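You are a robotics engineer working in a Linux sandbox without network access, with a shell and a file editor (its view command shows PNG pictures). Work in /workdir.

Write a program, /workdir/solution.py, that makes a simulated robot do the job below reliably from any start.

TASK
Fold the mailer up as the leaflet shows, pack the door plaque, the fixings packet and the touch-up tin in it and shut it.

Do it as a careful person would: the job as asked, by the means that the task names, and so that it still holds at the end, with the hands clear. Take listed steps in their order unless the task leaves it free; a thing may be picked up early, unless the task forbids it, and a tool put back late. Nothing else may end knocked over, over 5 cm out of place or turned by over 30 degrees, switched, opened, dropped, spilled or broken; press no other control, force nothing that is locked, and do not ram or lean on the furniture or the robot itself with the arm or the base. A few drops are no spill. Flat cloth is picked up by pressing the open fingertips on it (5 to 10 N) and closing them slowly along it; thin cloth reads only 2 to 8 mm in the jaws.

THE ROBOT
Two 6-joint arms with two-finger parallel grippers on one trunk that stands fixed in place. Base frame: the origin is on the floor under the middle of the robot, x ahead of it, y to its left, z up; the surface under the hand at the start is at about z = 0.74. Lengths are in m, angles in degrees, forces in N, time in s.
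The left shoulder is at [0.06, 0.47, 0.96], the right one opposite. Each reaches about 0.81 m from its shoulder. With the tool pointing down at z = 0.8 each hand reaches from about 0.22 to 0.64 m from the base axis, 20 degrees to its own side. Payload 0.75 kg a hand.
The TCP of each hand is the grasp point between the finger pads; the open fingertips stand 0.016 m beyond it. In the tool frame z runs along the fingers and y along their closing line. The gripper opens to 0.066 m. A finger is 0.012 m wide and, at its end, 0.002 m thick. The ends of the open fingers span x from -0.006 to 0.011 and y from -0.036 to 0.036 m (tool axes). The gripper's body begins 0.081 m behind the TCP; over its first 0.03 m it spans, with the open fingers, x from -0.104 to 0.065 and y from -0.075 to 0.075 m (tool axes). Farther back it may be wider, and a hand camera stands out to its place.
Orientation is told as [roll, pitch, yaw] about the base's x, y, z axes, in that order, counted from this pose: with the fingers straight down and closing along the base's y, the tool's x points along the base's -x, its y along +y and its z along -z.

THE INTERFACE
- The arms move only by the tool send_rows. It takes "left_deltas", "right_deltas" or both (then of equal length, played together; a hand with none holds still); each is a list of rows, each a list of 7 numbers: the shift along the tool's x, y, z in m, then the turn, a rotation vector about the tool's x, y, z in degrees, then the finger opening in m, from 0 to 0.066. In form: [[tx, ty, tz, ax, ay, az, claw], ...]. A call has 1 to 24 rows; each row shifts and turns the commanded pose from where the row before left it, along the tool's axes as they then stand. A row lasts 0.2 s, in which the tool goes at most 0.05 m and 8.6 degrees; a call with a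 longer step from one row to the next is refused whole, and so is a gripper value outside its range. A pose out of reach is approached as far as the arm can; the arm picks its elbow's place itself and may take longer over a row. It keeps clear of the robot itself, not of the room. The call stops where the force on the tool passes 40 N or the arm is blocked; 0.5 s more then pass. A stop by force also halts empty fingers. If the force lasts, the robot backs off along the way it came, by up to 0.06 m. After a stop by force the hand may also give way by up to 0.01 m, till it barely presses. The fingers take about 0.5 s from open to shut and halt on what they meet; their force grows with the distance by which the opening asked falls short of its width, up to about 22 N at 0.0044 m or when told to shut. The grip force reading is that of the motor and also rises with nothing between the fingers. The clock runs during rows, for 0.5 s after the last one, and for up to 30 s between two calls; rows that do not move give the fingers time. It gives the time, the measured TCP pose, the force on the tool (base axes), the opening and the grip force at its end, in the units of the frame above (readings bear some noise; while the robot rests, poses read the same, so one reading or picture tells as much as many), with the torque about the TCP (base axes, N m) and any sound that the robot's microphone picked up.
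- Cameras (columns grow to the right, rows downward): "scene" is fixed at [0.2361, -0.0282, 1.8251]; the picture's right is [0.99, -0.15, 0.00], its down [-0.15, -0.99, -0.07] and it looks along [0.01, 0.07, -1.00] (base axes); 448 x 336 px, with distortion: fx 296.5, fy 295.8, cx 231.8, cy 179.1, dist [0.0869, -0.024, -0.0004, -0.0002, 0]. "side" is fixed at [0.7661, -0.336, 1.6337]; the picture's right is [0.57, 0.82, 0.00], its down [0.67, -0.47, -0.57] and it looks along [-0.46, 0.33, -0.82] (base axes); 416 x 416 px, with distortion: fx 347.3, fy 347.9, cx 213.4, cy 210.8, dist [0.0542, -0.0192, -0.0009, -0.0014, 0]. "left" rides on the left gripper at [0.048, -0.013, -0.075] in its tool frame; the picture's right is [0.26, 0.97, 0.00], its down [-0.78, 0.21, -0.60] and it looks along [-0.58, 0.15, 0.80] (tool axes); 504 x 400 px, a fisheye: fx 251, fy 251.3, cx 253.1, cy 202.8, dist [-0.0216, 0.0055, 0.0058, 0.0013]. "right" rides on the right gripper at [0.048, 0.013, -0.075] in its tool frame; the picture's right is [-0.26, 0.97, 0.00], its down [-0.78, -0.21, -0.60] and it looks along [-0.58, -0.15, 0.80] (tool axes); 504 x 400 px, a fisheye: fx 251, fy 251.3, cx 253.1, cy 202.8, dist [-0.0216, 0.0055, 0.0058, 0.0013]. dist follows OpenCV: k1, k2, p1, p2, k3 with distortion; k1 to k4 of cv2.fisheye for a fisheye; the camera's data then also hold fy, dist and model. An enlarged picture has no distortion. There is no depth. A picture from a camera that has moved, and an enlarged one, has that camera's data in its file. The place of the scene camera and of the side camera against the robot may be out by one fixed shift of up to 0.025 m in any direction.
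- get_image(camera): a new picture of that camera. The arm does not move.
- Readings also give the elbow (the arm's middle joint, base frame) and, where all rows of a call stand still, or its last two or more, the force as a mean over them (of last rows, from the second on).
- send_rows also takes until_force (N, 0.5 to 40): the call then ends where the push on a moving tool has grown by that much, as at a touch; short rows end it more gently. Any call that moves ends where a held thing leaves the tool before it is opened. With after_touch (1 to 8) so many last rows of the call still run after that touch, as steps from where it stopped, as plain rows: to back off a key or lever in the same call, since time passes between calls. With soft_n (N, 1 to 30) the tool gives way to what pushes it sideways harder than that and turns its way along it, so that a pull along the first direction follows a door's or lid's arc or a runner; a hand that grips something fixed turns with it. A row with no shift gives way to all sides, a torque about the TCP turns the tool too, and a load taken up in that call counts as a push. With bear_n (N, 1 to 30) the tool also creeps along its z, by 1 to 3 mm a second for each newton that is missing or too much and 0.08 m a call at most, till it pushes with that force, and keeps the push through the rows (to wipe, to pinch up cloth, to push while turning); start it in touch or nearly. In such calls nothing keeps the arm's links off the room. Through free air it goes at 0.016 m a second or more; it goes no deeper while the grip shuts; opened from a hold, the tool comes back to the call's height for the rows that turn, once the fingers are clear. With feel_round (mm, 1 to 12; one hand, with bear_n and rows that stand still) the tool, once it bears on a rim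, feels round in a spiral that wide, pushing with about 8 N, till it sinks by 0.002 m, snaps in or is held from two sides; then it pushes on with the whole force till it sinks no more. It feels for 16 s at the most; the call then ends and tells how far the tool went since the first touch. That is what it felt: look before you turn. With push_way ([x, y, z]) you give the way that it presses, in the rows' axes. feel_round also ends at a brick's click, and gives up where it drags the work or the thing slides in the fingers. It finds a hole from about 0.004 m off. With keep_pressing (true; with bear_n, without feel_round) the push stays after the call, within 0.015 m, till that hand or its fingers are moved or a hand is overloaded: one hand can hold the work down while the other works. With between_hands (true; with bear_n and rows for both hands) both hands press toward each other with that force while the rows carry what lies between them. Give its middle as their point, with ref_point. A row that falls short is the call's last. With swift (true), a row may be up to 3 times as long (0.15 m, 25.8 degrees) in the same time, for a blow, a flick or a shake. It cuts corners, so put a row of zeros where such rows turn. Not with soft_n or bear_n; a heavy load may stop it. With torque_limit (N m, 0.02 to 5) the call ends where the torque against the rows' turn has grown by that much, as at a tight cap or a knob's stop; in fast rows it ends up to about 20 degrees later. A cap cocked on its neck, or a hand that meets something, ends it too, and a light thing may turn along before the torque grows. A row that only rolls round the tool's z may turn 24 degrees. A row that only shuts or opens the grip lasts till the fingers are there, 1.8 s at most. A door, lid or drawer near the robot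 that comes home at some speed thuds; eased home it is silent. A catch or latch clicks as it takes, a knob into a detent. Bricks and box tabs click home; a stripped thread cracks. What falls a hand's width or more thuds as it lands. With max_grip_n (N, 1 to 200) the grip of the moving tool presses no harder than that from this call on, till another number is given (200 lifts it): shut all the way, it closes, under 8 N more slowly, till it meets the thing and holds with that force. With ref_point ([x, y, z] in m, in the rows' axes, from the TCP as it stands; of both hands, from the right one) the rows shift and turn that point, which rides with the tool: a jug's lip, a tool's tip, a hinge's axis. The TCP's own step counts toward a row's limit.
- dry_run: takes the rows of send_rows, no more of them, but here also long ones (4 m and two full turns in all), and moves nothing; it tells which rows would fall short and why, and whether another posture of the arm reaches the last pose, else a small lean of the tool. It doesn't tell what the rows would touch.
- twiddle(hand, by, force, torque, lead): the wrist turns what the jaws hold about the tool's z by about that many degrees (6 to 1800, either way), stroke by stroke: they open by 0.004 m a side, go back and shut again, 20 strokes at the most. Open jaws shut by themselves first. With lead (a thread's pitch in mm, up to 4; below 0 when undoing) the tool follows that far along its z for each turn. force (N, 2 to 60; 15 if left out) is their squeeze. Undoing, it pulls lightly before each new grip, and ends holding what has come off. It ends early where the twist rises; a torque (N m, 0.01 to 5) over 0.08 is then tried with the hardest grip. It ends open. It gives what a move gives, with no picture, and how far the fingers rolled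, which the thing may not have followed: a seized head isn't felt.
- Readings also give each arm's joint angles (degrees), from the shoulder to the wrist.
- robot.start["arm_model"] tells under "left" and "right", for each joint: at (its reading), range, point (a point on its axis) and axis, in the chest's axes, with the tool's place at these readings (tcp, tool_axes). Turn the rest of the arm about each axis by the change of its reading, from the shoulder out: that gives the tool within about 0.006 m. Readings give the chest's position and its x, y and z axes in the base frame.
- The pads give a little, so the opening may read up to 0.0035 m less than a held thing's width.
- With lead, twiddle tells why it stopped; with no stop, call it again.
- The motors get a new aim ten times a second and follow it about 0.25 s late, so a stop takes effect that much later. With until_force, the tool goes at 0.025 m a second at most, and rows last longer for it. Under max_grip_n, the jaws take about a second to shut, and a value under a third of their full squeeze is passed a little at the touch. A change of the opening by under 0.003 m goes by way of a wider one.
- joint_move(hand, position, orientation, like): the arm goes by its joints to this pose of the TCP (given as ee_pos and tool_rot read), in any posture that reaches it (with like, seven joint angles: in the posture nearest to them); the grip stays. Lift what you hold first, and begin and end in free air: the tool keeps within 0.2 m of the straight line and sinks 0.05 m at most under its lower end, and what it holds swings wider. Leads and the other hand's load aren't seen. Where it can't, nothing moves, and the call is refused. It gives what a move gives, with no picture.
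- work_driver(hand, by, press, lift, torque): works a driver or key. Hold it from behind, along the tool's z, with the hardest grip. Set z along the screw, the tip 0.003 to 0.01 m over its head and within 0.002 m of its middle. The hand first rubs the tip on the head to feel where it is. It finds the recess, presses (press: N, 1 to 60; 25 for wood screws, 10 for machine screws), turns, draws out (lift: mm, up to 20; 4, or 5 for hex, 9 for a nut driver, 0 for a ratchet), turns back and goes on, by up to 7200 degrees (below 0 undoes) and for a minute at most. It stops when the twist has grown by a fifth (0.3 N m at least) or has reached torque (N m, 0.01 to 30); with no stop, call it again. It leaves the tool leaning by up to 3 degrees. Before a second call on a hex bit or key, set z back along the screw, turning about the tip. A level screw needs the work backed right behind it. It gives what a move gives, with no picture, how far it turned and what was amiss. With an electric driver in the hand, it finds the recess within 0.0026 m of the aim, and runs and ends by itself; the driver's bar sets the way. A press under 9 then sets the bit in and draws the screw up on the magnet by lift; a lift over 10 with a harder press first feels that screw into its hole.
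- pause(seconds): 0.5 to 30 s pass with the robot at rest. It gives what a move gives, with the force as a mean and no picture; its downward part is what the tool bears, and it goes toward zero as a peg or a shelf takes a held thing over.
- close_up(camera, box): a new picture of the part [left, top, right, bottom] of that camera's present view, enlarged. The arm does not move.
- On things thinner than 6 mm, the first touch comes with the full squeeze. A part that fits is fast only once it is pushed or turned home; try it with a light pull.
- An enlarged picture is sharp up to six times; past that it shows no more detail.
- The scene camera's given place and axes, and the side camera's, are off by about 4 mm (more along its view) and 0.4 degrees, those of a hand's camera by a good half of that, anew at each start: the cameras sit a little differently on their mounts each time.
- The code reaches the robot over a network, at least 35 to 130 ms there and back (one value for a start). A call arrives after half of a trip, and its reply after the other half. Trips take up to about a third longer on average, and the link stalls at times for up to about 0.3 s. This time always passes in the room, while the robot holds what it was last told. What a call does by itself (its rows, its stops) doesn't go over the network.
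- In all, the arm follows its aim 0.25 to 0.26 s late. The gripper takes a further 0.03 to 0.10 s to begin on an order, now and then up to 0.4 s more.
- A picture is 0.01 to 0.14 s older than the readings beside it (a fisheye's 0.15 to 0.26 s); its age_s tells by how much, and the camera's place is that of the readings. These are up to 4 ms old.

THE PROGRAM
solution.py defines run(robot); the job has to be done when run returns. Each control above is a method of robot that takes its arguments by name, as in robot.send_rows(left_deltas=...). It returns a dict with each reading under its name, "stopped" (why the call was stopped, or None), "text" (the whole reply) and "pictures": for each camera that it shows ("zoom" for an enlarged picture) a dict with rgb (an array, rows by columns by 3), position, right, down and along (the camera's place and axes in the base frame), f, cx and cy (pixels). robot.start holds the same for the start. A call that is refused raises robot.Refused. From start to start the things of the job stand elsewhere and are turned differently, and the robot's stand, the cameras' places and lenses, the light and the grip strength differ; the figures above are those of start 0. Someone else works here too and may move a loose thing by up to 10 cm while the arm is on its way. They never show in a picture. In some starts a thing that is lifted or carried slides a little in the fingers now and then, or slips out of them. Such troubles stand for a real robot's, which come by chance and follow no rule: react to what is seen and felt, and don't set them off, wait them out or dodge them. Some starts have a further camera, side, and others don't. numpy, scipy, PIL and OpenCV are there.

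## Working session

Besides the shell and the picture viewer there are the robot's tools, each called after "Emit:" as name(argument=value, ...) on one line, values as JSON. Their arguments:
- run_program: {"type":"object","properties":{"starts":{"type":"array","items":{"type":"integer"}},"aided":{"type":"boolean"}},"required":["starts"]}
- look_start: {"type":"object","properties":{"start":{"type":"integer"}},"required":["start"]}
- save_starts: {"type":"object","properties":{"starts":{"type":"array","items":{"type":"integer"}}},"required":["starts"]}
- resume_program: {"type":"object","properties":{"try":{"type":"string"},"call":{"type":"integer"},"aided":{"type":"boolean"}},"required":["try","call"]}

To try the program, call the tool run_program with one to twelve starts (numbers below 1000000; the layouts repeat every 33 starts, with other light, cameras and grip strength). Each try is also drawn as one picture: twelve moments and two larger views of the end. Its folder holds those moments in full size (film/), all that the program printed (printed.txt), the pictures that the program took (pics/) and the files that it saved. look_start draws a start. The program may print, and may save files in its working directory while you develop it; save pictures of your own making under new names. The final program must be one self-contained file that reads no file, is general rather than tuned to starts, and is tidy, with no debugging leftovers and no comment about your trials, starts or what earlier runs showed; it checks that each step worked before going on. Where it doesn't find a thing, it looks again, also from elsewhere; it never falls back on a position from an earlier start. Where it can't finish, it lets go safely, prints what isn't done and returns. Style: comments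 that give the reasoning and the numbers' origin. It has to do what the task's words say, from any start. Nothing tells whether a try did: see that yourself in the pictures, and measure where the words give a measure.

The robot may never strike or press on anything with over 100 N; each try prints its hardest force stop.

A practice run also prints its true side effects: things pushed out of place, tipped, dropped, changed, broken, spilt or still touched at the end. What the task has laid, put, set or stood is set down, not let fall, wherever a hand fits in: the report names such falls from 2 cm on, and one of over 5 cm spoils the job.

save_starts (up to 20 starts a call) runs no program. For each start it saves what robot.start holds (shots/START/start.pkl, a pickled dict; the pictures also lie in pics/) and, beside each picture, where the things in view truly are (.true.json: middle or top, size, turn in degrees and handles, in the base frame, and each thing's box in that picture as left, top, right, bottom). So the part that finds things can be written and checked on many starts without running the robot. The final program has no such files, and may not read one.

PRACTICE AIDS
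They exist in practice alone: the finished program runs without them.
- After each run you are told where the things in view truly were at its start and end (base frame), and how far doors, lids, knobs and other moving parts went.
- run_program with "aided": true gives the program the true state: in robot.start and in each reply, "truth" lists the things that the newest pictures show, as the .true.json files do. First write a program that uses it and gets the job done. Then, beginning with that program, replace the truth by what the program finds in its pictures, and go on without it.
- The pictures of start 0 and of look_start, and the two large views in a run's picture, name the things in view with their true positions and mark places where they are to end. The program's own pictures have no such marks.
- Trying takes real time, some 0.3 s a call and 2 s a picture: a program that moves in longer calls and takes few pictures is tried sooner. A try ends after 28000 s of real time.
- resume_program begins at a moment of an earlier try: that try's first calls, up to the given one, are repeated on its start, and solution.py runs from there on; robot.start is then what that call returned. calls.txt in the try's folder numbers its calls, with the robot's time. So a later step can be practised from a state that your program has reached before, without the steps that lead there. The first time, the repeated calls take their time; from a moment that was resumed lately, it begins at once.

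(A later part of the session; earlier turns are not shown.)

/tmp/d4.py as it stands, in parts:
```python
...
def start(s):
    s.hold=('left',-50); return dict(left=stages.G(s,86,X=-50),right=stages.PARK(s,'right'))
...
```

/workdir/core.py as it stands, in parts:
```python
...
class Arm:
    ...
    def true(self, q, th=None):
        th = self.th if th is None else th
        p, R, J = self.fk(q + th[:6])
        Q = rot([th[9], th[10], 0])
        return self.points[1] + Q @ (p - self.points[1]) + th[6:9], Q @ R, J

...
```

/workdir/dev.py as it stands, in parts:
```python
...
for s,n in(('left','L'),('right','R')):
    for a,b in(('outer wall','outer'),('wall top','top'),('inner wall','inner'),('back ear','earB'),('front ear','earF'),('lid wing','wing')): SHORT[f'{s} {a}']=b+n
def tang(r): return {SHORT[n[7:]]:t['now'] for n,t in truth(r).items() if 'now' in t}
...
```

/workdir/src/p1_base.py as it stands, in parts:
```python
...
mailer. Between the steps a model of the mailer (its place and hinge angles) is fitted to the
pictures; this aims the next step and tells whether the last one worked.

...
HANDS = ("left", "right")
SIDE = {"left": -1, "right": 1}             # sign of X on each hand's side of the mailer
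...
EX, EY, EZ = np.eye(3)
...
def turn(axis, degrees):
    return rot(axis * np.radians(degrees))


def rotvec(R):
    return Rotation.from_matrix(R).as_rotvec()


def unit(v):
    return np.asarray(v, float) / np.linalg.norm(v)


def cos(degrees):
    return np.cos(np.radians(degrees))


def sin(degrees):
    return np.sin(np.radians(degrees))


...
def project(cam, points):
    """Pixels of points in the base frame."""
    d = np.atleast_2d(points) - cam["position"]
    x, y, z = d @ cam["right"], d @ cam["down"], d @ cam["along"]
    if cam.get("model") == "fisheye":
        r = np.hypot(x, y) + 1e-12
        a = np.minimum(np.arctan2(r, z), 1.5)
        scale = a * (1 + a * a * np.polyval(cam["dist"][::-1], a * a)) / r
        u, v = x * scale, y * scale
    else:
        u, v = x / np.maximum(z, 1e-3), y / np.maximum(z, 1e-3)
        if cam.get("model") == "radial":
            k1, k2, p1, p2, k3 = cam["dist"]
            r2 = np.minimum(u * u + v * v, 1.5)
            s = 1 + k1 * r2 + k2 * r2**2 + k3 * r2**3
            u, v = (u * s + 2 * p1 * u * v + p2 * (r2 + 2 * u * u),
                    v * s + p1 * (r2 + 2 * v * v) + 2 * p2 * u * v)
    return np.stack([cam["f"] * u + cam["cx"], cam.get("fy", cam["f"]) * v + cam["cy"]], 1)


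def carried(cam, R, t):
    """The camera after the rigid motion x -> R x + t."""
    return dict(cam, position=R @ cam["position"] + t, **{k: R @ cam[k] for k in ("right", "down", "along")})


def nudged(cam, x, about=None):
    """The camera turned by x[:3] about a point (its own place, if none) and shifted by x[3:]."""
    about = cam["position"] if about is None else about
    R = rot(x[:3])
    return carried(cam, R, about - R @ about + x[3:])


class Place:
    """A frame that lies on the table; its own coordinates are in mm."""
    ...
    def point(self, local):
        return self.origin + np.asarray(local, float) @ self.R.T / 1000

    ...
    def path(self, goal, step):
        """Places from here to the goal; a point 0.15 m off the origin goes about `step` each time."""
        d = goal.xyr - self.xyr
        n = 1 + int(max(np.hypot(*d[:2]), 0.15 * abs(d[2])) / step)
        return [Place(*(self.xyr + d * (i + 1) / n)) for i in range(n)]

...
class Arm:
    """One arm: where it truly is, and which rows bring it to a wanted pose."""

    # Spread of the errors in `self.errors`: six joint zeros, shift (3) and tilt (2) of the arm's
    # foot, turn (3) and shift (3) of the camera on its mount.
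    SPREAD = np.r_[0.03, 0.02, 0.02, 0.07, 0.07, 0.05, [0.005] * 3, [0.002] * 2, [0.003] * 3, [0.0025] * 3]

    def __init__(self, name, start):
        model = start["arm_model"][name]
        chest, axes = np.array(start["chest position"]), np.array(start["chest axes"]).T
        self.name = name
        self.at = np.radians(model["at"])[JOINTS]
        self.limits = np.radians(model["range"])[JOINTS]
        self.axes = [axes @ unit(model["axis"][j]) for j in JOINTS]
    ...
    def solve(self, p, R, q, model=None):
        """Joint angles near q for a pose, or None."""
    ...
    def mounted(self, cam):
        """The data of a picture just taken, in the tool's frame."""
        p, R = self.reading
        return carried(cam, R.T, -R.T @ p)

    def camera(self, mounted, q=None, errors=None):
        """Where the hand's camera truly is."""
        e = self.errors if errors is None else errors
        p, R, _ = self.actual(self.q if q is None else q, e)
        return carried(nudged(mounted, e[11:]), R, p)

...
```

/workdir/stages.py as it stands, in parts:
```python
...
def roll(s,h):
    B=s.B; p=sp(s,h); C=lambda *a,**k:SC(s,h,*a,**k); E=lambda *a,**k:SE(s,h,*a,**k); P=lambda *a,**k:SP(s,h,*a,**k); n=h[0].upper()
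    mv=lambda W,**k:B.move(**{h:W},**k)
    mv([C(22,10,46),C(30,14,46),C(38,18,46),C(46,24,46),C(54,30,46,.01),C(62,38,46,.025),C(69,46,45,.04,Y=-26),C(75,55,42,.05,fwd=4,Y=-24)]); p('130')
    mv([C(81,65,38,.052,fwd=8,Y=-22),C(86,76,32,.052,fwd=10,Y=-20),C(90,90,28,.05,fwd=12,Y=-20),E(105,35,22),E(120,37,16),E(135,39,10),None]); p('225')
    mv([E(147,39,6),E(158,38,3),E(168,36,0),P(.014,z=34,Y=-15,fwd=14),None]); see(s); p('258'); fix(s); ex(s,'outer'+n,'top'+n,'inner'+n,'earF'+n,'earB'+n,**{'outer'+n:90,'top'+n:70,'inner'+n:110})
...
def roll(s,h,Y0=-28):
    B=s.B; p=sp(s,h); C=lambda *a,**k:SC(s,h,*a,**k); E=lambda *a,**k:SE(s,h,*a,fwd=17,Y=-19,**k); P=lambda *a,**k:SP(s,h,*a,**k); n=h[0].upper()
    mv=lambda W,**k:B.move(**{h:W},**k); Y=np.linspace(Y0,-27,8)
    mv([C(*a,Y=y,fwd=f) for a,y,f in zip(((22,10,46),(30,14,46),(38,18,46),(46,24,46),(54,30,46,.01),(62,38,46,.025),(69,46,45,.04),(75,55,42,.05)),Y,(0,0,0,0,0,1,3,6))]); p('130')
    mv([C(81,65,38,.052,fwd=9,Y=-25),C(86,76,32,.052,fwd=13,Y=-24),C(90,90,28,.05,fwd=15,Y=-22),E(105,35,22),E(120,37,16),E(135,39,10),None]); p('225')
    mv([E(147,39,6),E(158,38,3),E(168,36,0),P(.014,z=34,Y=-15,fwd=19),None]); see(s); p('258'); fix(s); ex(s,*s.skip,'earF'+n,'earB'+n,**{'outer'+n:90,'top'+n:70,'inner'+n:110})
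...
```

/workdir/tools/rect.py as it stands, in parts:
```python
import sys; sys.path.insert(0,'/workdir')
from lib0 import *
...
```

```bash
cd /workdir/src && sed -i 's/\[0.005\] \* 3, \[0.002\] \* 2/[0.01] * 3, [0.002] * 2/' p1_base.py && cat > p2_sight.py <<'EOF'


# ------------------------------------------------------------------------------ the mailer's model

class Panel:
    """A stiff piece of the 3 mm card, drawn as it lies in the flat blank."""

    def __init__(self, parent, pivot, axis, outline):
        self.parent, self.pivot, self.axis = parent, np.array([*pivot, 0.0]), np.array([*axis, 0.0])
        outline = np.array(outline, np.float32)
        outline = outline if cv2.contourArea(outline, True) > 0 else outline[::-1].copy()
        self.corner = outline.min(0) - 2
        self.mask = np.zeros(np.ceil(outline.max(0) + 2 - self.corner).astype(int)[::-1], np.uint8)
        cv2.fillPoly(self.mask, [np.round(outline - self.corner).astype(np.int32)], 1)
        self.outline, self.points, self.normals = [], [], []
        for a, b in zip(outline, np.roll(outline, -1, 0)):
            d, length = b - a, np.linalg.norm(b - a)
            self.outline += [[*(a + d * t), 0] for t in np.arange(0, 1, 1 / np.ceil(length / 30))]
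            for t in (np.arange(length // 6) + 0.5) / max(length // 6, 1):
                self.points.append([*(a + d * t), 0])
                self.normals.append([d[1] / length, -d[0] / length, 0])
        self.outline, self.points, self.normals = map(np.array, (self.outline, self.points, self.normals))

    def covers(self, points):
        i = np.round(points[:, :2] - self.corner).astype(int)
        i = np.clip(i, 0, np.array(self.mask.shape[::-1]) - 1)
        return self.mask[i[:, 1], i[:, 0]] > 0


def make_panels():
    """The blank's panels, measured in enlarged pictures. A hinge's angle is 0 when flat and grows inward."""
    def both(half):
        return half + [(-x, y) for x, y in half[::-1]]

    notch = [(11 * cos(a), -118.7 + 11 * sin(a)) for a in (67, 45, 22, 0)]
    tuck = [(77, 223.6)] + [(55 + 22 * cos(a), 260 + 22 * sin(a)) for a in (0, 22, 45, 67, 90)]
    panels = {
        "floor": Panel(None, (0, 0), (0, 0), both([(93.3, -54), (93.3, 54)])),
        "front": Panel("floor", (0, -54), (-1, 0), both(notch + [(89.9, -118.7), (89.9, -54)])),
        "back": Panel("floor", (0, 54), (1, 0), both([(89.9, 54), (89.9, 118.9)])),
        "lid": Panel("back", (0, 118.9), (1, 0), both([(82, 118.9), (82, 223.6)])),
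        "tuck": Panel("lid", (0, 223.6), (1, 0), both(tuck)),
    }
    ear = [(89.9, 57.2), (135.5, 57.2), (139, 61), (139, 100.4), (114.5, 114.7), (89.9, 116)]
    inner = [(165.2, -50), (226.8, -48), (226.8, -39), (230.2, -36.5), (230.2, -20), (226.8, -17.5)]
    wing = [(82, 122), (90, 122.3), (96.5, 124.8), (109.3, 132.6), (118.6, 141), (128.3, 152.5),
            (137.3, 165.4), (137.3, 196.5), (82, 217)]
    for h, s in SIDE.items():
        for name, parent, outline in (
                ("outer", "floor", [(93.3, -54), (98, -55), (158.3, -55), (158.3, 55), (98, 55), (93.3, 54)]),
                ("top", f"{h} outer", [(158.3, -50.5), (165.2, -50.5), (165.2, 50.5), (158.3, 50.5)]),
                ("inner", f"{h} top", inner + [(x, -y) for x, y in inner[::-1]]),
                ("back ear", "back", ear),
                ("front ear", "front", [(x, -y) for x, y in ear]),
                ("wing", "lid", wing)):
            panels[f"{h} {name}"] = Panel(parent, (s * outline[0][0], 0), (0, -s), [(s * x, y) for x, y in outline])
    for panel in panels.values():       # a cut edge has no card next to it in the blank
        beyond = panel.points + 1.5 * panel.normals
        panel.cut = ~np.any([other.covers(beyond) for other in panels.values() if other is not panel], 0)
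    return panels


PANELS = make_panels()


def folded(angles):
    """For each panel the turn and shift that take it from the flat blank to its place."""
    placed = {"floor": (np.eye(3), np.array([0, 0, 1.5]))}
    for name, panel in PANELS.items():
        if panel.parent:
            R, t = placed[panel.parent]
            Q = turn(panel.axis, angles.get(name, 0.0))
            placed[name] = (R @ Q, R @ (panel.pivot - Q @ panel.pivot) + t)
    return placed


def outlines(placed):
    return [PANELS[name].outline @ R.T + t for name, (R, t) in placed.items()]


def hits(eye, points, placed):
    """Distance from the eye to the first card on the ray through each point."""
    rays = (points - eye) / np.linalg.norm(points - eye, axis=1, keepdims=True)
    first = np.full(len(points), np.inf)
    for name, (R, t) in placed.items():
        e, d = (eye - t) @ R, rays @ R
        s = np.clip(-e[2] / (d[:, 2] + 1e-9), -1, 5000)
        first = np.where((s > 0) & PANELS[name].covers(e + d * s[:, None]), np.minimum(first, s), first)
    return first


def visible_edges(eye, placed):
    """Where the white of the card ends, as seen from `eye`: panel names, points, directions away from the white.

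    It ends at the outline against the table, and on both sides of a cut edge, which is dark.
    """
    names, local, outward, world, beyond, rim, far = [], [], [], [], [], [], []
    for name, (R, t) in placed.items():
        panel, e = PANELS[name], (eye - t) @ R
        rays = (e - panel.points) / np.linalg.norm(e - panel.points, axis=1, keepdims=True)
        shows_rim = panel.cut & (np.sum(rays * panel.normals, 1) > 0.25)
        for is_far, keep in ((False, np.abs(rays[:, 2]) > 0.08), (True, shows_rim)):
            lift = (-1.5 if is_far else 1.5) * np.sign(e[2]) * EZ
            p = panel.points[keep] + lift
            away = np.tile(-lift / 1.5, (len(p), 1)) if is_far else panel.normals[keep]
            names += [name] * len(p)
            far += [is_far] * len(p)
            local.append(p)
            outward.append(away)
            rim.append(shows_rim[keep])
            world.append(p @ R.T + t)
            beyond.append((p + 3 * panel.normals[keep] + 2 * lift * is_far) @ R.T + t)
    local, outward, world, beyond = map(np.vstack, (local, outward, world, beyond))
    names, far, rim = np.array(names), np.array(far), np.concatenate(rim)
    distance = np.linalg.norm(world - eye, axis=1)
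    on_card = np.isfinite(hits(eye, beyond, placed))
    keep = (hits(eye, world, placed) > distance - 5) & np.where(far, on_card, rim | ~on_card)
    return names[keep], local[keep], outward[keep]


def on_panels(names, local, placed):
    index = {name: i for i, name in enumerate(placed)}
    i = [index[name] for name in names]
    R, t = (np.array(part)[i] for part in zip(*placed.values()))
    return np.einsum("nij,nj->ni", R, local) + t


# ----------------------------------------------------------------------------- fitting to pictures

def sample(image, uv):
    """The image at pixels (rows of them); NaN outside."""
    return cv2.remap(image, uv.astype(np.float32), None, cv2.INTER_LINEAR,
                     borderMode=cv2.BORDER_CONSTANT, borderValue=float("nan"))


def fill(cam, polygons, shape, scale=1.0):
    """Mask of polygons in the base frame, in a picture shrunk by `scale`."""
    mask = np.zeros(shape[:2], np.uint8)
    uv = np.clip((project(cam, np.vstack(polygons)) + 0.5) * scale - 0.5, -2000, 2000)
    for part in np.split(np.round(uv * 8).astype(np.int32), np.cumsum([len(p) for p in polygons])[:-1]):
        cv2.fillPoly(mask, [part], 1, shift=3)
    return mask


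def gauss_newton(residuals, x, spread, scale, rounds=3):
    """Robust least squares with a prior of x = 0 +- spread. Gives x, the residuals and their information on x."""
    for _ in range(rounds):
        r = residuals(x)
        J = np.stack([(residuals(x + d) - r) / d.sum() for d in np.diag(spread * 1e-3)], 1)
        w = 1 / (1 + (r / scale) ** 2) ** 2
        H = J.T @ (J * w[:, None])
        x = x - np.linalg.solve(H + np.diag(spread**-2), J.T @ (w * r) + x / spread**2)
    return x, residuals(x), H


def climb(score, x, spread, sizes=(1.5, 0.75, 0.35)):
    """Raise a score that has no gradient by trying ever smaller steps along each unknown."""
    best = score(x)
    for size in sizes:
        for _ in range(4):
            before = best
            for d in np.diag(spread * size):
                for trial in (x + d, x - d):
                    value = score(trial)
                    if value > best:
                        best, x = value, trial
                        break
            if best == before:
                break
    return x, best


class View:
    """A picture sorted into card (+1), table and other coloured things (-1) and the dark robot (0)."""

    SHRINK = 0.5

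    def __init__(self, cam, place, angles, doubt):
        self.cam, self.doubt = cam, np.repeat(doubt, 3)     # how far the camera may be turned and shifted
        rgb = cv2.GaussianBlur(cam["rgb"].astype(np.float32), (0, 0), 0.7) + 4
        # The brightest part of where the mailer is expected tells what white looks like here.
        near = fill(cam, [place.point(p) for p in outlines(folded(angles))], rgb.shape) > 0
        near = near if near.sum() > 500 else np.ones_like(near)
        low = rgb.min(2)
        self.colour = rgb / np.median(rgb[near & (low >= 0.85 * np.percentile(low[near], 97))], 0)
        self.light, high = self.colour.min(2), self.colour.max(2)
        tint = 1 - self.light / high
        self.card = ((tint < 0.24) & (self.light > 0.45)).astype(np.float32) - ((tint > 0.3) & (high > 0.2))
        self.small = cv2.resize(self.card, None, fx=self.SHRINK, fy=self.SHRINK, interpolation=cv2.INTER_AREA)
        dark = ((self.light < 0.4) & (tint < 0.3) | (high < 0.15)).astype(np.uint8)
        self.hidden = cv2.dilate(cv2.morphologyEx(dark, cv2.MORPH_OPEN, np.ones((7, 7))), np.ones((5, 5))).astype(np.float32)

    def overlap(self, cam, polygons):
        return float(np.sum(self.small * fill(cam, polygons, self.small.shape, self.SHRINK)))

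    def match(self, cam, place, placed, radius):
        """Pair the model's visible edge points with the nearest strong end of white, up to `radius` px off."""
        names, local, outward = visible_edges(place.local(cam["position"]), placed)
        along = np.cross(outward, EZ)
        edge_on = np.abs(outward[:, 2]) > 0.5
        for name in set(names[edge_on]):
            panel, these = PANELS[name], edge_on & (names == name)
            nearest = np.linalg.norm(local[these, None, :2] - panel.points[:, :2], axis=2).argmin(1)
            along[these] = np.cross(panel.normals[nearest], EZ)
        points = place.point(on_panels(names, local, placed))
        uv = project(cam, points)
        tangent, away = (project(cam, place.point(on_panels(names, local + d, placed))) - uv for d in (along, outward))
        normal = tangent[:, ::-1] * [1, -1] / (np.linalg.norm(tangent, axis=1, keepdims=True) + 1e-9)
        normal *= np.sign(np.sum(normal * away, 1))[:, None]
        d = np.arange(-radius - 2, radius + 2.1, 0.5)
        line = uv[:, None] + d[:, None] * normal[:, None]
        light = sample(self.light, line)
        drop = np.nan_to_num((light[:, :-4] - light[:, 4:]) * (light[:, :-4] > 0.45) * (sample(self.hidden, line)[:, 4:] == 0))
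        d, i = d[2:-2], np.arange(len(uv))
        j = np.clip(np.argmax(drop * np.exp(-0.5 * (d / radius) ** 2), 1), 1, len(d) - 2)
        a, b, c = drop[i, j - 1], drop[i, j], drop[i, j + 1]
        offset = d[j] + 0.5 * np.clip(0.5 * (a - c) / np.minimum(a - 2 * b + c, -1e-6), -1, 1)
        in_view = (sample(self.hidden, uv[:, None])[:, 0] == 0) & ((points - cam["position"]) @ cam["along"] > 0.02)
        ok = in_view & (b > 0.1)
        return names[ok], local[ok], (uv + offset[:, None] * normal)[ok], normal[ok], names[in_view]


def fit_edges(views, state, x, spread, radii):
    """Fit the unknowns x to the edges; state(x) gives the cameras, the mailer's place and its angles.

    Gives x, the information on it, and for each view the panels of the points that fit and of all in view.
    """
    for radius in radii:
        cams, place, angles = state(x)
        pairs = [view.match(cam, place, folded(angles), radius) for view, cam in zip(views, cams)]

        def residuals(x):
            cams, place, angles = state(x)
            placed = folded(angles)
            return np.concatenate([np.sum((project(cam, place.point(on_panels(names, local, placed))) - uv) * normal, 1)
                                   for cam, (names, local, uv, normal, _) in zip(cams, pairs)])

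        x, r, H = gauss_newton(residuals, x, spread, max(0.8, radius / 4), rounds=2)
    good = np.split(np.abs(r) < 1.2, np.cumsum([len(p[0]) for p in pairs])[:-1])
    return x, H, [(p[0][g], p[4]) for p, g in zip(pairs, good)]


def search(view, place, angles, reach, degrees):
    """The place within `reach` and `degrees` where the model covers the most card; for a camera above."""
    cam, polygons, best = view.cam, outlines(folded(angles)), (-np.inf, place)
    uv = project(cam, place.origin + [[0, 0, 0], [0.01, 0, 0], [0, 0.01, 0]]) * View.SHRINK
    to_table = np.linalg.inv((uv[1:] - uv[0]).T / 0.01)
    n = int(reach / np.linalg.norm(to_table[:, 0]))
    shifts = np.stack(np.meshgrid(*[np.arange(-n, n + 1)] * 2), -1) @ to_table.T
    padded = np.pad(view.small, n)
    for yaw in place.yaw + np.radians(np.arange(-degrees, degrees + 1, 4)):
        turned = Place(*place.xyr[:2], yaw)
        mask = fill(cam, [turned.point(p) for p in polygons], view.small.shape, View.SHRINK)
        score = cv2.matchTemplate(padded, mask.astype(np.float32), cv2.TM_CCORR)
        score[np.linalg.norm(shifts, axis=2) > reach] = -np.inf
        i = np.unravel_index(score.argmax(), score.shape)
        if score[i] > best[0]:
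            best = (score[i], Place(*(place.xyr[:2] + shifts[i]), yaw))
    return best[1]


Fit = namedtuple("Fit", "place angles error support")


def track(views, place, angles, doubts, loose):
    """Fit the mailer's place (in doubt by `loose` m) and the angles named in `doubts` to the views.

    The Fit tells for each angle its remaining error, and for each panel how many of its edge points
    fit and how many are in view.
    """
    hinges = list(doubts)
    n = 3 + len(hinges)
    spread = np.concatenate([[loose, loose, loose / 0.15], [doubts[k] for k in hinges]] + [v.doubt for v in views])

    def mailer(x):
        return Place(*(place.xyr + x[:3])), dict(angles, **{k: angles.get(k, 0.0) + d for k, d in zip(hinges, x[3:])})

    def state(x):
        return ([nudged(v.cam, x[n + 6 * i:n + 6 * i + 6]) for i, v in enumerate(views)], *mailer(x))

    def overlap(x):
        at, bent = mailer(x)
        polygons = [at.point(p) for p in outlines(folded(bent))]
        return sum(v.overlap(v.cam, polygons) for v in views) - 12 * np.sum((x / spread[:n]) ** 2)

    x = np.r_[climb(overlap, np.zeros(n), spread[:n])[0], np.zeros(6 * len(views))]
    x, H, seen = fit_edges(views, state, x, spread, (8, 6, 4, 3, 2))
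    error = np.sqrt(np.diag(np.linalg.inv(H + np.diag(spread**-2))))
    good, in_view = (np.concatenate(part) for part in zip(*seen))
    support = {name: (int(np.sum(good == name)), int(np.sum(in_view == name))) for name in PANELS}
    return Fit(*mailer(x), dict(zip(["x", "y", "yaw"] + hinges, error)), support)


# ------------------------------------------------------------------------------------ calibration

def locate_camera(view, blank, about, coarse):
    """The true pose of a camera from its view of the flat blank: a nudge about `about`, and the information on it."""
    spread, x = view.doubt, np.zeros(6)
    if coarse:
        polygons = [blank.point(p) for p in outlines(folded({}))]
        x = climb(lambda x: view.overlap(nudged(view.cam, x, about), polygons) - 30 * np.sum((x / spread) ** 2),
                  x, spread, (0.8, 0.4, 0.2, 0.1))[0]
    x, H, [(good, in_view)] = fit_edges([view], lambda x: ([nudged(view.cam, x, about)], blank, {}), x, spread, (14, 10, 7, 5, 3, 2))
    return (x, H) if len(good) > max(50, 0.6 * len(in_view)) else None


def locate_mount(mounted, opening):
    """How a hand's camera sits on its mount, from the outline of the open fingers: a nudge and the information on it."""
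    points, along = [], []
    near, far = np.array([7.74, 0, 16.3]), np.array([-1.69, 0, 16.3])      # corners of a finger's end, in mm
    for s in (1, -1):
        for p, q, ts in ((near, far, np.linspace(0.2, 0.8, 6)),
                         (far, np.array([-17.95, 4.27, -30]), np.linspace(0.06, 0.8, 10)),
                         (np.array([14.47, 14.4, -15]), near + [0, 2.14, 0], np.linspace(0.2, 0.92, 10))):
            points += [((p + (q - p) * t) / 1000 + [0, opening / 2, 0]) * [1, s, 1] for t in ts]
            along += [unit(q - p) * [s, 1, s]] * len(ts)
    points, along, x = np.array(points), np.array(along), np.zeros(6)
    red = cv2.GaussianBlur(np.minimum(mounted["rgb"][..., 0], 150).astype(np.float32), (0, 0), 0.6)
    for radius in (20, 12, 8, 5, 3, 2, 2):
        uv = project(nudged(mounted, x), points)
        tangent = project(nudged(mounted, x), points + along * 1e-4) - uv
        normal = tangent[:, ::-1] * [-1, 1] / np.linalg.norm(tangent, axis=1, keepdims=True)
        d = np.arange(-radius - 1.5, radius + 1.6, 0.25)
        profile = sample(red, uv[:, None] + d[:, None] * normal[:, None])
        rise = profile[:, 12:] - profile[:, :-12]
        target, ok = uv + d[6:-6][rise.argmax(1)][:, None] * normal, rise.max(1) > 15
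        x, _, H = gauss_newton(lambda x: np.sum((project(nudged(mounted, x), points) - target) * normal, 1)[ok],
                               x, 3 * Arm.SPREAD[11:], max(0.5, radius / 5))
    return x, H


def weights(H, turn_floor, shift_floor):
    """A matrix that whitens the error of a nudge; the floors stand for what no picture can resolve."""
    C = np.linalg.inv(H + np.eye(6)) + np.diag(np.repeat([turn_floor, shift_floor], 3) ** 2)
    return np.linalg.cholesky(np.linalg.inv(C)).T


# One hand picture of the blank: the joints, the camera in the tool's frame, where it was found to be
# in the blank's own frame (in m), the TCP there, and the weights of that finding.
Sighting = namedtuple("Sighting", "q mounted found about weights")


def fit_arms(arms, sightings, mounts, blank):
    """Fit both arms' errors and the blank's place to the sightings. Gives that place and the largest misfit."""
    def axes(cam):
        return np.stack([cam["right"], cam["down"], cam["along"]], 1)

    def misfits(x):
        at = Place(*x[-3:])
        for h, errors in zip(HANDS, np.split(x[:-3], 2)):
            for s in sightings[h]:
                cam = carried(arms[h].camera(s.mounted, s.q, errors), at.R.T, -at.R.T @ at.origin)
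                Q = axes(s.found) @ axes(cam).T
                yield s.weights @ np.r_[blank.R @ rotvec(Q), blank.R @ (s.found["position"] - s.about - Q @ (cam["position"] - s.about))]

    def residuals(x):
        out = [(x[-3:] - blank.xyr) / [0.015, 0.015, 0.008]]        # what the fixed camera may be off by
        for h, errors in zip(HANDS, np.split(x[:-3], 2)):
            out += [errors / Arm.SPREAD, mounts[h][1] @ (errors[11:] - mounts[h][0])]
        return np.concatenate(out + [r / (1 + r @ r / 25) ** 0.4 for r in misfits(x)])

    x = np.concatenate([arms[h].errors for h in HANDS] + [blank.xyr])
    x = least_squares(residuals, x, x_scale=np.r_[Arm.SPREAD, Arm.SPREAD, 0.01, 0.01, 0.01], max_nfev=25).x
    for h, errors in zip(HANDS, np.split(x[:-3], 2)):
        arms[h].errors = errors
    return Place(*x[-3:]), [np.linalg.norm(r) for r in misfits(x)]
EOF
cat > /workdir/tools/build.sh <<'EOF'
#!/bin/bash
cd /workdir && cat src/p*.py > prog.py && python3 -c "import prog"
EOF
chmod +x /workdir/tools/build.sh; /workdir/tools/build.sh; cat > /tmp/t1.py <<'EOF'
import sys,pickle,json,time; sys.path.insert(0,'/workdir')
from prog import *
np.set_printoptions(precision=1,suppress=True,linewidth=200)
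for n in range(36):
    s=pickle.load(open(f'/workdir/shots/{n}/start.pkl','rb')); T={}
    for c in s['pictures']: T.update({t['name']:t for t in json.load(open(f'/workdir/shots/{n}/pics/000_{c}.true.json'))['things']})
    if 'mailer' not in T: continue
    m=T['mailer']; t0=time.time(); p=Place(.33,0,-np.pi/2); v=View(s['pictures']['scene'],p,{},(.001,.001))
    p=search(v,p,{},.19,44); f=track([v],p,{},{},.01); d=f.place.xyr-[*m['centre'][:2],np.radians(m['yaw'])]
    o=f'{n} {d*[1000,1000,57.3]} {np.sum(list(f.support.values()),0)} {time.time()-t0:.1f}s'
    for h in HANDS:
        t0=time.time(); v=View(s['pictures'][h],f.place,{},(.07,.015)); r=locate_camera(v,f.place,np.array(s[h+'_ee_pos']),True)
        o+=f' | {h} '+('none' if r is None else str(r[0]*np.repeat([57.3,1000],3)))+f' {time.time()-t0:.1f}s'
    print(o)
EOF
python3 /tmp/t1.py
```

```text
0 [ 3.3  1.8 -0.1] [172 187] 0.1s | left [ 0.7 -2.   4.6  2.7  1.2  0. ] 0.1s | right [-1.4 -1.   0.8  9.1  1.8 -0. ] 0.1s
1 [-1.   2.1 -0.4] [224 235] 0.1s | left [-0.1 -0.5 -1.   0.1  1.9 -1.5] 0.1s | right [ 2.5  1.5 -2.3  0.4  7.   3.9] 0.1s
2 [ 8.6 17.6  0.2] [203 213] 0.1s | left [ 1.5  1.  -1.9 10.2 23.2  1. ] 0.1s | right [ 1.1 -0.   3.2  9.9 22.8  1.9] 0.1s
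3 [-14.5  -0.9  -0. ] [163 212] 0.1s | left [ -0.1   3.1  -1.2 -15.1   2.4   2.6] 0.1s | right [ -0.8  -1.7   1.  -11.9   2.1  -5.4] 0.1s
4 [-10.6  -7.8   0.4] [133 175] 0.1s | left [ -1.6   1.   -2.1 -15.9  -8.7   2.7] 0.1s | right [ -1.    0.6   1.3 -12.8  -5.2   0.6] 0.1s
5 [-6.5 -2.9  0.5] [183 229] 0.1s | left [ 3.3 -3.2  1.7 -8.  -3.7  2.7] 0.1s | right [-2.3 -0.9 -1.2 -3.7 -6.2  1.6] 0.1s
6 [ 7.4 -2.3 -0.3] [174 184] 0.1s | left [2.  0.8 2.1 9.6 6.  0.2] 0.1s | right [-1.5 -1.2 -0.4  8.3  0.3 -1.9] 0.1s
7 [-2.6  0.7  0.3] [186 224] 0.1s | left [-6.   5.1  2.8 -9.1  1.3  3.9] 0.1s | right [-1.2 -1.2 -2.5 -5.4  4.7  4.5] 0.1s
8 [-10.3  -6.6   0.1] [173 212] 0.1s | left [ 0.6  0.   5.8 -9.3 -9.4  0.6] 0.1s | right [ -1.   -1.1  -6.7 -14.1  -0.5   3.3] 0.1s
9 [-11.7  -1.5  -0.4] [171 209] 0.1s | left [ -2.4  -0.5  -0.8 -14.1  -9.   -1.1] 0.1s | right [ -2.4  -0.6   5.2 -10.4  -2.2  -2.9] 0.1s
10 [1.  1.6 0.3] [254 308] 0.1s | left [ 1.5 -0.4 -2.1 -1.3  6.9  2. ] 0.1s | right [ 1.6  2.2 -1.4 -1.   1.6 -2.6] 0.1s
11 [ 5.  16.9  0.6] [207 245] 0.1s | left [-2.7  2.8  1.4 -1.  15.5  5.3] 0.1s | right [ 3.2  3.2  0.7  1.3 17.3  0.3] 0.1s
12 [0.2 2.5 0.6] [173 210] 0.1s | left [-2.7 -0.3  1.3 -5.5 -3.4  1. ] 0.1s | right [ 1.5  0.6  4.  -3.2  6.9  4.7] 0.1s
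13 [-10.3  14.1  -0.3] [177 186] 0.1s | left [ -1.5   1.7  -0.1 -14.4   9.8   3. ] 0.1s | right [  1.2   1.9   1.7 -15.3  15.3  -6. ] 0.1s
14 [-0.8 -0.6  0.1] [202 208] 0.1s | left [ 2.3 -4.1 -0.3  1.5 -7.2  0.1] 0.1s | right [ 2.9  0.7 -5.  -5.6  5.4  2.8] 0.1s
15 [8.7 4.6 0.3] [191 199] 0.1s | left [ 1.8 -1.1 -0.4 10.9  4.5 -4.1] 0.1s | right [-0.3 -1.8 -0.9 10.7  9.  -4.2] 0.1s
16 [-1.7  5.  -0.2] [217 223] 0.1s | left [-0.2  1.3 -4.1 -0.8  9.6 -1.6] 0.1s | right [ 1.9  1.7 -4.8 -5.8  8.2  5.8] 0.1s
17 [-11.7 -12.7   0.5] [247 274] 0.1s | left [ -4.4  -1.7   1.7 -19.3 -28.6   3.5] 0.1s | right [  3.3   2.6  -2.7 -13.9 -13.6  -2.1] 0.1s
18 [ 1.9 -3.1 -0.3] [199 214] 0.1s | left [-1.4 -1.3 -0.2 -1.8 -8.1 -2.9] 0.1s | right [-2.3 -2.8  2.   0.  -1.7  4.1] 0.1s
19 [-9.1 -0.7  0.2] [208 237] 0.1s | left [ -2.2  -0.5  -1.2 -15.1  -5.5  -2.1] 0.1s | right [  0.4  -1.6   0.5 -10.    7.2  -5.6] 0.1s
20 [ 1.6 19.3  0.4] [110 199] 0.2s | left [ 0.9 -1.3  1.4 -1.  16.8 -1.7] 0.1s | right [ 1.   0.9 -2.8 -0.2 21.  -0.7] 0.1s
21 [ 0.6  6.4 -0.3] [179 226] 0.1s | left [-3.8  2.7  2.1 -3.9  6.2 -1.2] 0.1s | right [-1.5  1.9 -0.7  4.6  1.7 -5.3] 0.1s
22 [-1.4 -1.6 -0.1] [243 260] 0.1s | left [ 0.9 -2.4 -0.5 -5.  -5.1  2.5] 0.1s | right [-2.5 -2.8  1.8  3.2 -0.5  1.8] 0.1s
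23 [-14.5   2.3  -0.2] [213 244] 0.1s | left [ -1.7   1.9  -0.1 -16.3   0.8  -3.6] 0.1s | right [ -0.4  -1.3  -0.9 -14.5   2.6  -5.1] 0.1s
24 [ 6.8 -6.3  0.5] [195 229] 0.1s | left [-1.6 -2.9 -1.3  3.6 -9.8 -2.7] 0.1s | right [ 1.9  1.8 -6.5  8.4 -0.6  0.4] 0.1s
25 [-0.9  0.2 -0.7] [180 213] 0.1s | left [-0.4 -2.9  1.6 -3.4 -8.6  1.2] 0.1s | right [ 0.7 -0.5 -3.3 -1.6  0.8 -2. ] 0.1s
26 [-2.3 -7.4  0.4] [209 244] 0.1s | left [  5.   -6.4  -2.1   4.7 -11.6  -3.2] 0.1s | right [-1.6 -2.1 -2.4 -1.7 -4.1 -6.9] 0.1s
27 [ 6.2  3.7 -0.2] [234 259] 0.1s | left [ 5.4 -3.7 -4.4 11.   0.4 -4.9] 0.1s | right [ 1.2  0.3 -1.2  0.3  9.9 -2. ] 0.1s
28 [-4.8 -7.9 -0.5] [176 235] 0.1s | left [  2.8  -1.2  -5.9  -2.6 -10.4  -0.3] 0.1s | right [-1.6 -0.4  1.3 -2.9 -9.1 -2.7] 0.1s
29 [ 2.6 -8.4 -0.1] [245 260] 0.1s | left [ 3.7 -1.8  0.4  8.4 -3.3 -4.6] 0.1s | right [ 0.5  2.2  6.5  4.3 -6.8 -3. ] 0.1s
30 [-7.2 -4.   0.2] [212 269] 0.1s | left [ 0.1  3.1  4.4 -8.5  2.8 -0.5] 0.1s | right [-0.9 -1.9  0.7 -6.8 -2.6 -3.5] 0.1s
31 [2.8 8.2 0.4] [195 208] 0.1s | left [-1.6  3.1 -0.2 -2.7 12.9 -1.8] 0.1s | right [ 0.8 -2.   0.2  0.9 18.9  0.9] 0.1s
32 [-12.3  -2.6   0.4] [250 309] 0.1s | left [ -1.8   0.2  -2.6 -14.1  -3.5  -1.2] 0.1s | right [  0.1   0.5   0.  -11.8   0.5   1.1] 0.1s
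33 [-0.1  3.2 -0.1] [178 189] 0.1s | left [ 0.9 -2.   4.7 -1.4  2.  -3.7] 0.1s | right [-1.6 -0.8  1.1  1.3  1.4 -5.9] 0.1s
34 [ 4.8  6.8 -0.6] [162 185] 0.1s | left [ 0.  -0.4 -1.4  0.9  4.4  0.3] 0.1s | right [ 2.2  1.2 -1.8  3.7 13.  -1.8] 0.1s
35 [ 1.9  2.3 -0.4] [207 207] 0.1s | left [ 1.7  0.7 -2.6  5.4  9.9 -2.2] 0.1s | right [ 1.3  0.1  2.6 -1.1  8.3  1.6] 0.1s
```

```bash
cd /workdir/src && cat > p3_items.py <<'EOF'


# --------------------------------------------------------------------------- the things to pack

# Size in mm; the lean of the hand that packs it; where it goes in the mailer (mm) and how it is turned there.
# The plaque covers most of the floor, so the other two go on top of it. Each lean keeps the gripper's
# body off the walls and the lid.
Item = namedtuple("Item", "name hand length width lean berth berth_turn")
ITEM_HEIGHT = 16
ITEMS = (Item("door plaque", "left", 110, 55, -12, (0, -1, 3.5), 0),
         Item("fixings packet", "right", 65, 40, -20, (-27, -3, 19.5), 180),
         Item("touch-up tin", "right", 46, 46, 10, (36, 0, 19.5), -90))


def item_outline(item, grow=0):
    a, b = item.length / 2 + grow, item.width / 2 + grow
    if a == b:
        return np.array([[a * cos(t), a * sin(t), 0] for t in range(0, 360, 20)])
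    return np.array([[a, b, 0], [0, b, 0], [-a, b, 0], [-a, -b, 0], [0, -b, 0], [a, -b, 0]])


def item_evidence(view, item):
    """Maps of the item's own colour (blue, yellow, red), of white (print, glare) and of the brown table."""
    r, g, b = np.log(view.colour).transpose(2, 0, 1)
    own = {"door plaque": (b - r > 0.3) & (b > -2.2),
           "fixings packet": (g - b > 0.22) & (r - g < 0.35 * (g - b) - 0.04) & (g > -1.2),
           "touch-up tin": (r - g > 0.3) & (g - b < 0.3 * (r - g)) & (r > -1.4)}[item.name]
    return own.astype(np.float32), ((view.card > 0) & ~own).astype(np.float32), ((view.card < 0) & ~own).astype(np.float32)


def find_item(view, item, middle, reach, hidden, foot=0.0):
    """The item's place within `reach` (x, y) of `middle` and a score up to 1, or None.

    `hidden` are polygons (the mailer) whose white says nothing; `foot` is the height in mm that it lies at.
    """
    cam, cell = view.cam, 0.002
    own, white, table = item_evidence(view, item)
    if hidden:
        white *= 1 - cv2.dilate(fill(cam, hidden, white.shape), np.ones((5, 5)))
    xs, ys = (np.arange(m - r - 0.07, m + r + 0.07, cell) for m, r in zip(middle, reach))
    grid = np.stack([*np.meshgrid(xs, ys), np.full((len(ys), len(xs)), TABLE + (foot + ITEM_HEIGHT) / 1000)], -1)
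    uv = project(cam, grid.reshape(-1, 3)).reshape(len(ys), len(xs), 2)
    inside, around = (np.nan_to_num(sample(m, uv)) for m in (own + 0.5 * white - table, own + white))
    best = (0.3, None)
    for yaw in np.radians(np.arange(0, 180 if item.length > item.width else 1, 6)):
        shape, wider = np.zeros((2, 81, 81), np.float32)
        for mask, grow in ((shape, 0), (wider, 12)):
            cv2.fillPoly(mask, [np.round((item_outline(item, grow) @ rot([0, 0, yaw]).T)[:, :2] / 1000 / cell + 40).astype(np.int32)], 1)
        ring = wider - shape
        score = (cv2.filter2D(inside, -1, shape / shape.sum()) - cv2.filter2D(around, -1, ring / ring.sum()))[35:-35, 35:-35]
        j, i = np.unravel_index(score.argmax(), score.shape)
        if score[j, i] > best[0]:
            best = (score[j, i], Place(xs[i + 35], ys[j + 35], yaw))
    score, rough = best
    if rough is None:
        return None
    # The side faces show too, so the fine fit is of the whole body's outline.
    body = np.vstack([item_outline(item) + [0, 0, foot + z] for z in (0, ITEM_HEIGHT)])
    evidence = own + white - table

    def overlap(x):
        hull = cv2.convexHull(np.round(project(cam, Place(*(rough.xyr + x)).point(body)) * 8).astype(np.int32))
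        return float(np.sum(evidence * cv2.fillConvexPoly(np.zeros(evidence.shape, np.uint8), hull, 1, shift=3)))

    x = climb(overlap, np.zeros(3), np.array([0.002, 0.002, 0.04]), (1, 0.5, 0.25))[0]
    return Place(*(rough.xyr + x)), score
EOF
/workdir/tools/build.sh; cat > /tmp/t2.py <<'EOF'
import sys,pickle,json,time; sys.path.insert(0,'/workdir')
from prog import *
np.set_printoptions(precision=0,suppress=True,linewidth=200)
for n in range(36):
    s=pickle.load(open(f'/workdir/shots/{n}/start.pkl','rb')); T={}; V={}
    for c in s['pictures']: V[c]={t['name']:t for t in json.load(open(f'/workdir/shots/{n}/pics/000_{c}.true.json'))['things']}; T.update(V[c])
    m=T['mailer']; p=Place(.33,0,-np.pi/2); v=View(s['pictures']['scene'],p,{},(.001,.001))
    p=search(v,p,{},.19,44); f=track([v],p,{},{},.01); d=f.place.xyr-[*m['centre'][:2],np.radians(m['yaw'])]; o=f'{n}'; t0=time.time()
    for it in ITEMS:
        r=find_item(v,it,(.44,0),(.28,.56),[f.place.point(q) for q in outlines(folded({}))]); t=T.get(it.name)
        o+=' | '+('seen ' if it.name in V['scene'] else 'hid  ')
        if r and t: e=(r[0].xyr-[*t['centre'][:2],np.radians(t['yaw'])]-d)*[1000,1000,57.3]; e[2]=(e[2]+90)%180-90 if it.length>46 else 0; o+=f'{e} {r[1]:.2f}'
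        else: o+=str(r and r[1])
    print(o,f'{time.time()-t0:.1f}')
EOF
python3 /tmp/t2.py
```

```text
0 | seen None | seen [-0.  4.  8.] 0.34 | seen [-1.  5.  0.] 0.39 0.9
1 | seen [ 1. -2.  0.] 0.62 | seen [-2.  3.  5.] 0.84 | seen [-4.  6.  0.] 0.70 0.8
2 | seen [-8. -4. -7.] 0.32 | seen [ 2.  1. -0.] 0.36 | seen [4. 1. 0.] 0.54 0.8
3 | seen None | seen [-4.  7. -3.] 0.75 | seen [-0.  3.  0.] 0.66 0.8
4 | seen [-3. -2. -3.] 0.77 | seen [ 3.  4. -0.] 0.42 | seen [-2.  3.  0.] 0.71 0.8
5 | seen [ 1. -3. -1.] 0.73 | seen [-1.  3. -2.] 0.40 | seen [-2.  4.  0.] 0.73 0.8
6 | seen [-2. -1.  1.] 0.75 | seen None | seen [-1.  3.  0.] 0.64 0.8
7 | seen [ 6. -4. -2.] 0.68 | seen [-0.  5. -0.] 0.38 | seen [-5.  5.  0.] 0.66 0.8
8 | seen [-8. -1.  1.] 0.39 | seen [-2.  9.  6.] 0.42 | seen [-1. -3.  0.] 0.35 0.8
9 | seen [ 1. -6. -2.] 0.79 | seen [ 4.  3. -1.] 0.38 | seen [-4.  6.  0.] 0.69 0.8
10 | seen [-6. -6. -2.] 0.42 | seen [ 1.  6. -1.] 0.81 | seen [0. 3. 0.] 0.68 0.8
11 | seen [-1. -2.  2.] 0.71 | seen [-5.  6.  1.] 0.81 | seen [1. 5. 0.] 0.56 0.8
12 | seen [-4. -2.  0.] 0.72 | seen [-6.  6. -6.] 0.34 | seen [-1.  5.  0.] 0.65 0.8
13 | seen None | seen [-1.  6.  2.] 0.46 | seen [-1.  2.  0.] 0.73 0.8
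14 | seen [-3. -2. -0.] 0.44 | seen [-5.  2.  1.] 0.75 | seen [-5.  7.  0.] 0.70 0.8
15 | seen [-1. -2. -0.] 0.73 | seen [-2.  3. -2.] 0.85 | seen [3. 2. 0.] 0.65 0.7
16 | seen [ 5.  1. -1.] 0.80 | seen [-2. -2. -1.] 0.50 | seen [-6. -3.  0.] 0.68 0.9
17 | seen [-2. -1. -2.] 0.44 | seen [-3.  5. -0.] 0.40 | seen [-2.  7.  0.] 0.65 0.9
18 | seen [ 2. -2.  2.] 0.79 | seen None | seen [-1. -2.  0.] 0.73 0.9
19 | seen None | seen [-8.  9. -4.] 0.33 | seen None 0.9
20 | seen [ -5. -12.   2.] 0.57 | seen [-1.  5.  7.] 0.56 | seen [-9.  8.  0.] 0.38 0.9
21 | seen [-4. -6.  0.] 0.74 | seen None | seen [-5.  4.  0.] 0.70 0.9
22 | seen [ 1. -1.  0.] 0.40 | seen [ 6.  5. -5.] 0.38 | seen [-2.  4.  0.] 0.69 0.9
23 | seen [-1. -2.  2.] 0.73 | seen None | seen [-6.  2.  0.] 0.47 0.8
24 | seen [-4. -7. -1.] 0.66 | seen None | seen [-3.  2.  0.] 0.69 0.9
25 | seen [ 1. -8. -1.] 0.63 | seen None | seen [-8.  5.  0.] 0.41 0.9
26 | seen [ 0. -2.  1.] 0.57 | seen None | seen [1. 3. 0.] 0.72 0.9
27 | seen [ 2. -4.  1.] 0.72 | seen [-1.  7.  1.] 0.62 | seen [-6.  2.  0.] 0.59 0.9
28 | seen None | seen [-2.  5. -3.] 0.69 | seen None 0.9
29 | seen [ 5.  1. -3.] 0.34 | seen None | seen [-1.  0.  0.] 0.73 0.9
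30 | seen [ -34. -728.   71.] 0.31 | seen None | seen [-3.  6.  0.] 0.55 0.9
31 | seen [-0. -1.  2.] 0.56 | seen [-1.  2. -3.] 0.55 | seen [-4. 12.  0.] 0.37 0.9
32 | seen [-3. -7.  2.] 0.45 | seen [-4.  7. -3.] 0.86 | seen [-10.   3.   0.] 0.55 0.9
33 | seen None | seen [-2.  6.  3.] 0.37 | seen [6. 2. 0.] 0.61 0.9
34 | seen None | seen [-3. -0.  2.] 0.81 | seen None 0.9
35 | seen [ 1. -0. -1.] 0.71 | seen [ 0.  5. -1.] 0.46 | seen [-1.  3.  0.] 0.62 0.9
```

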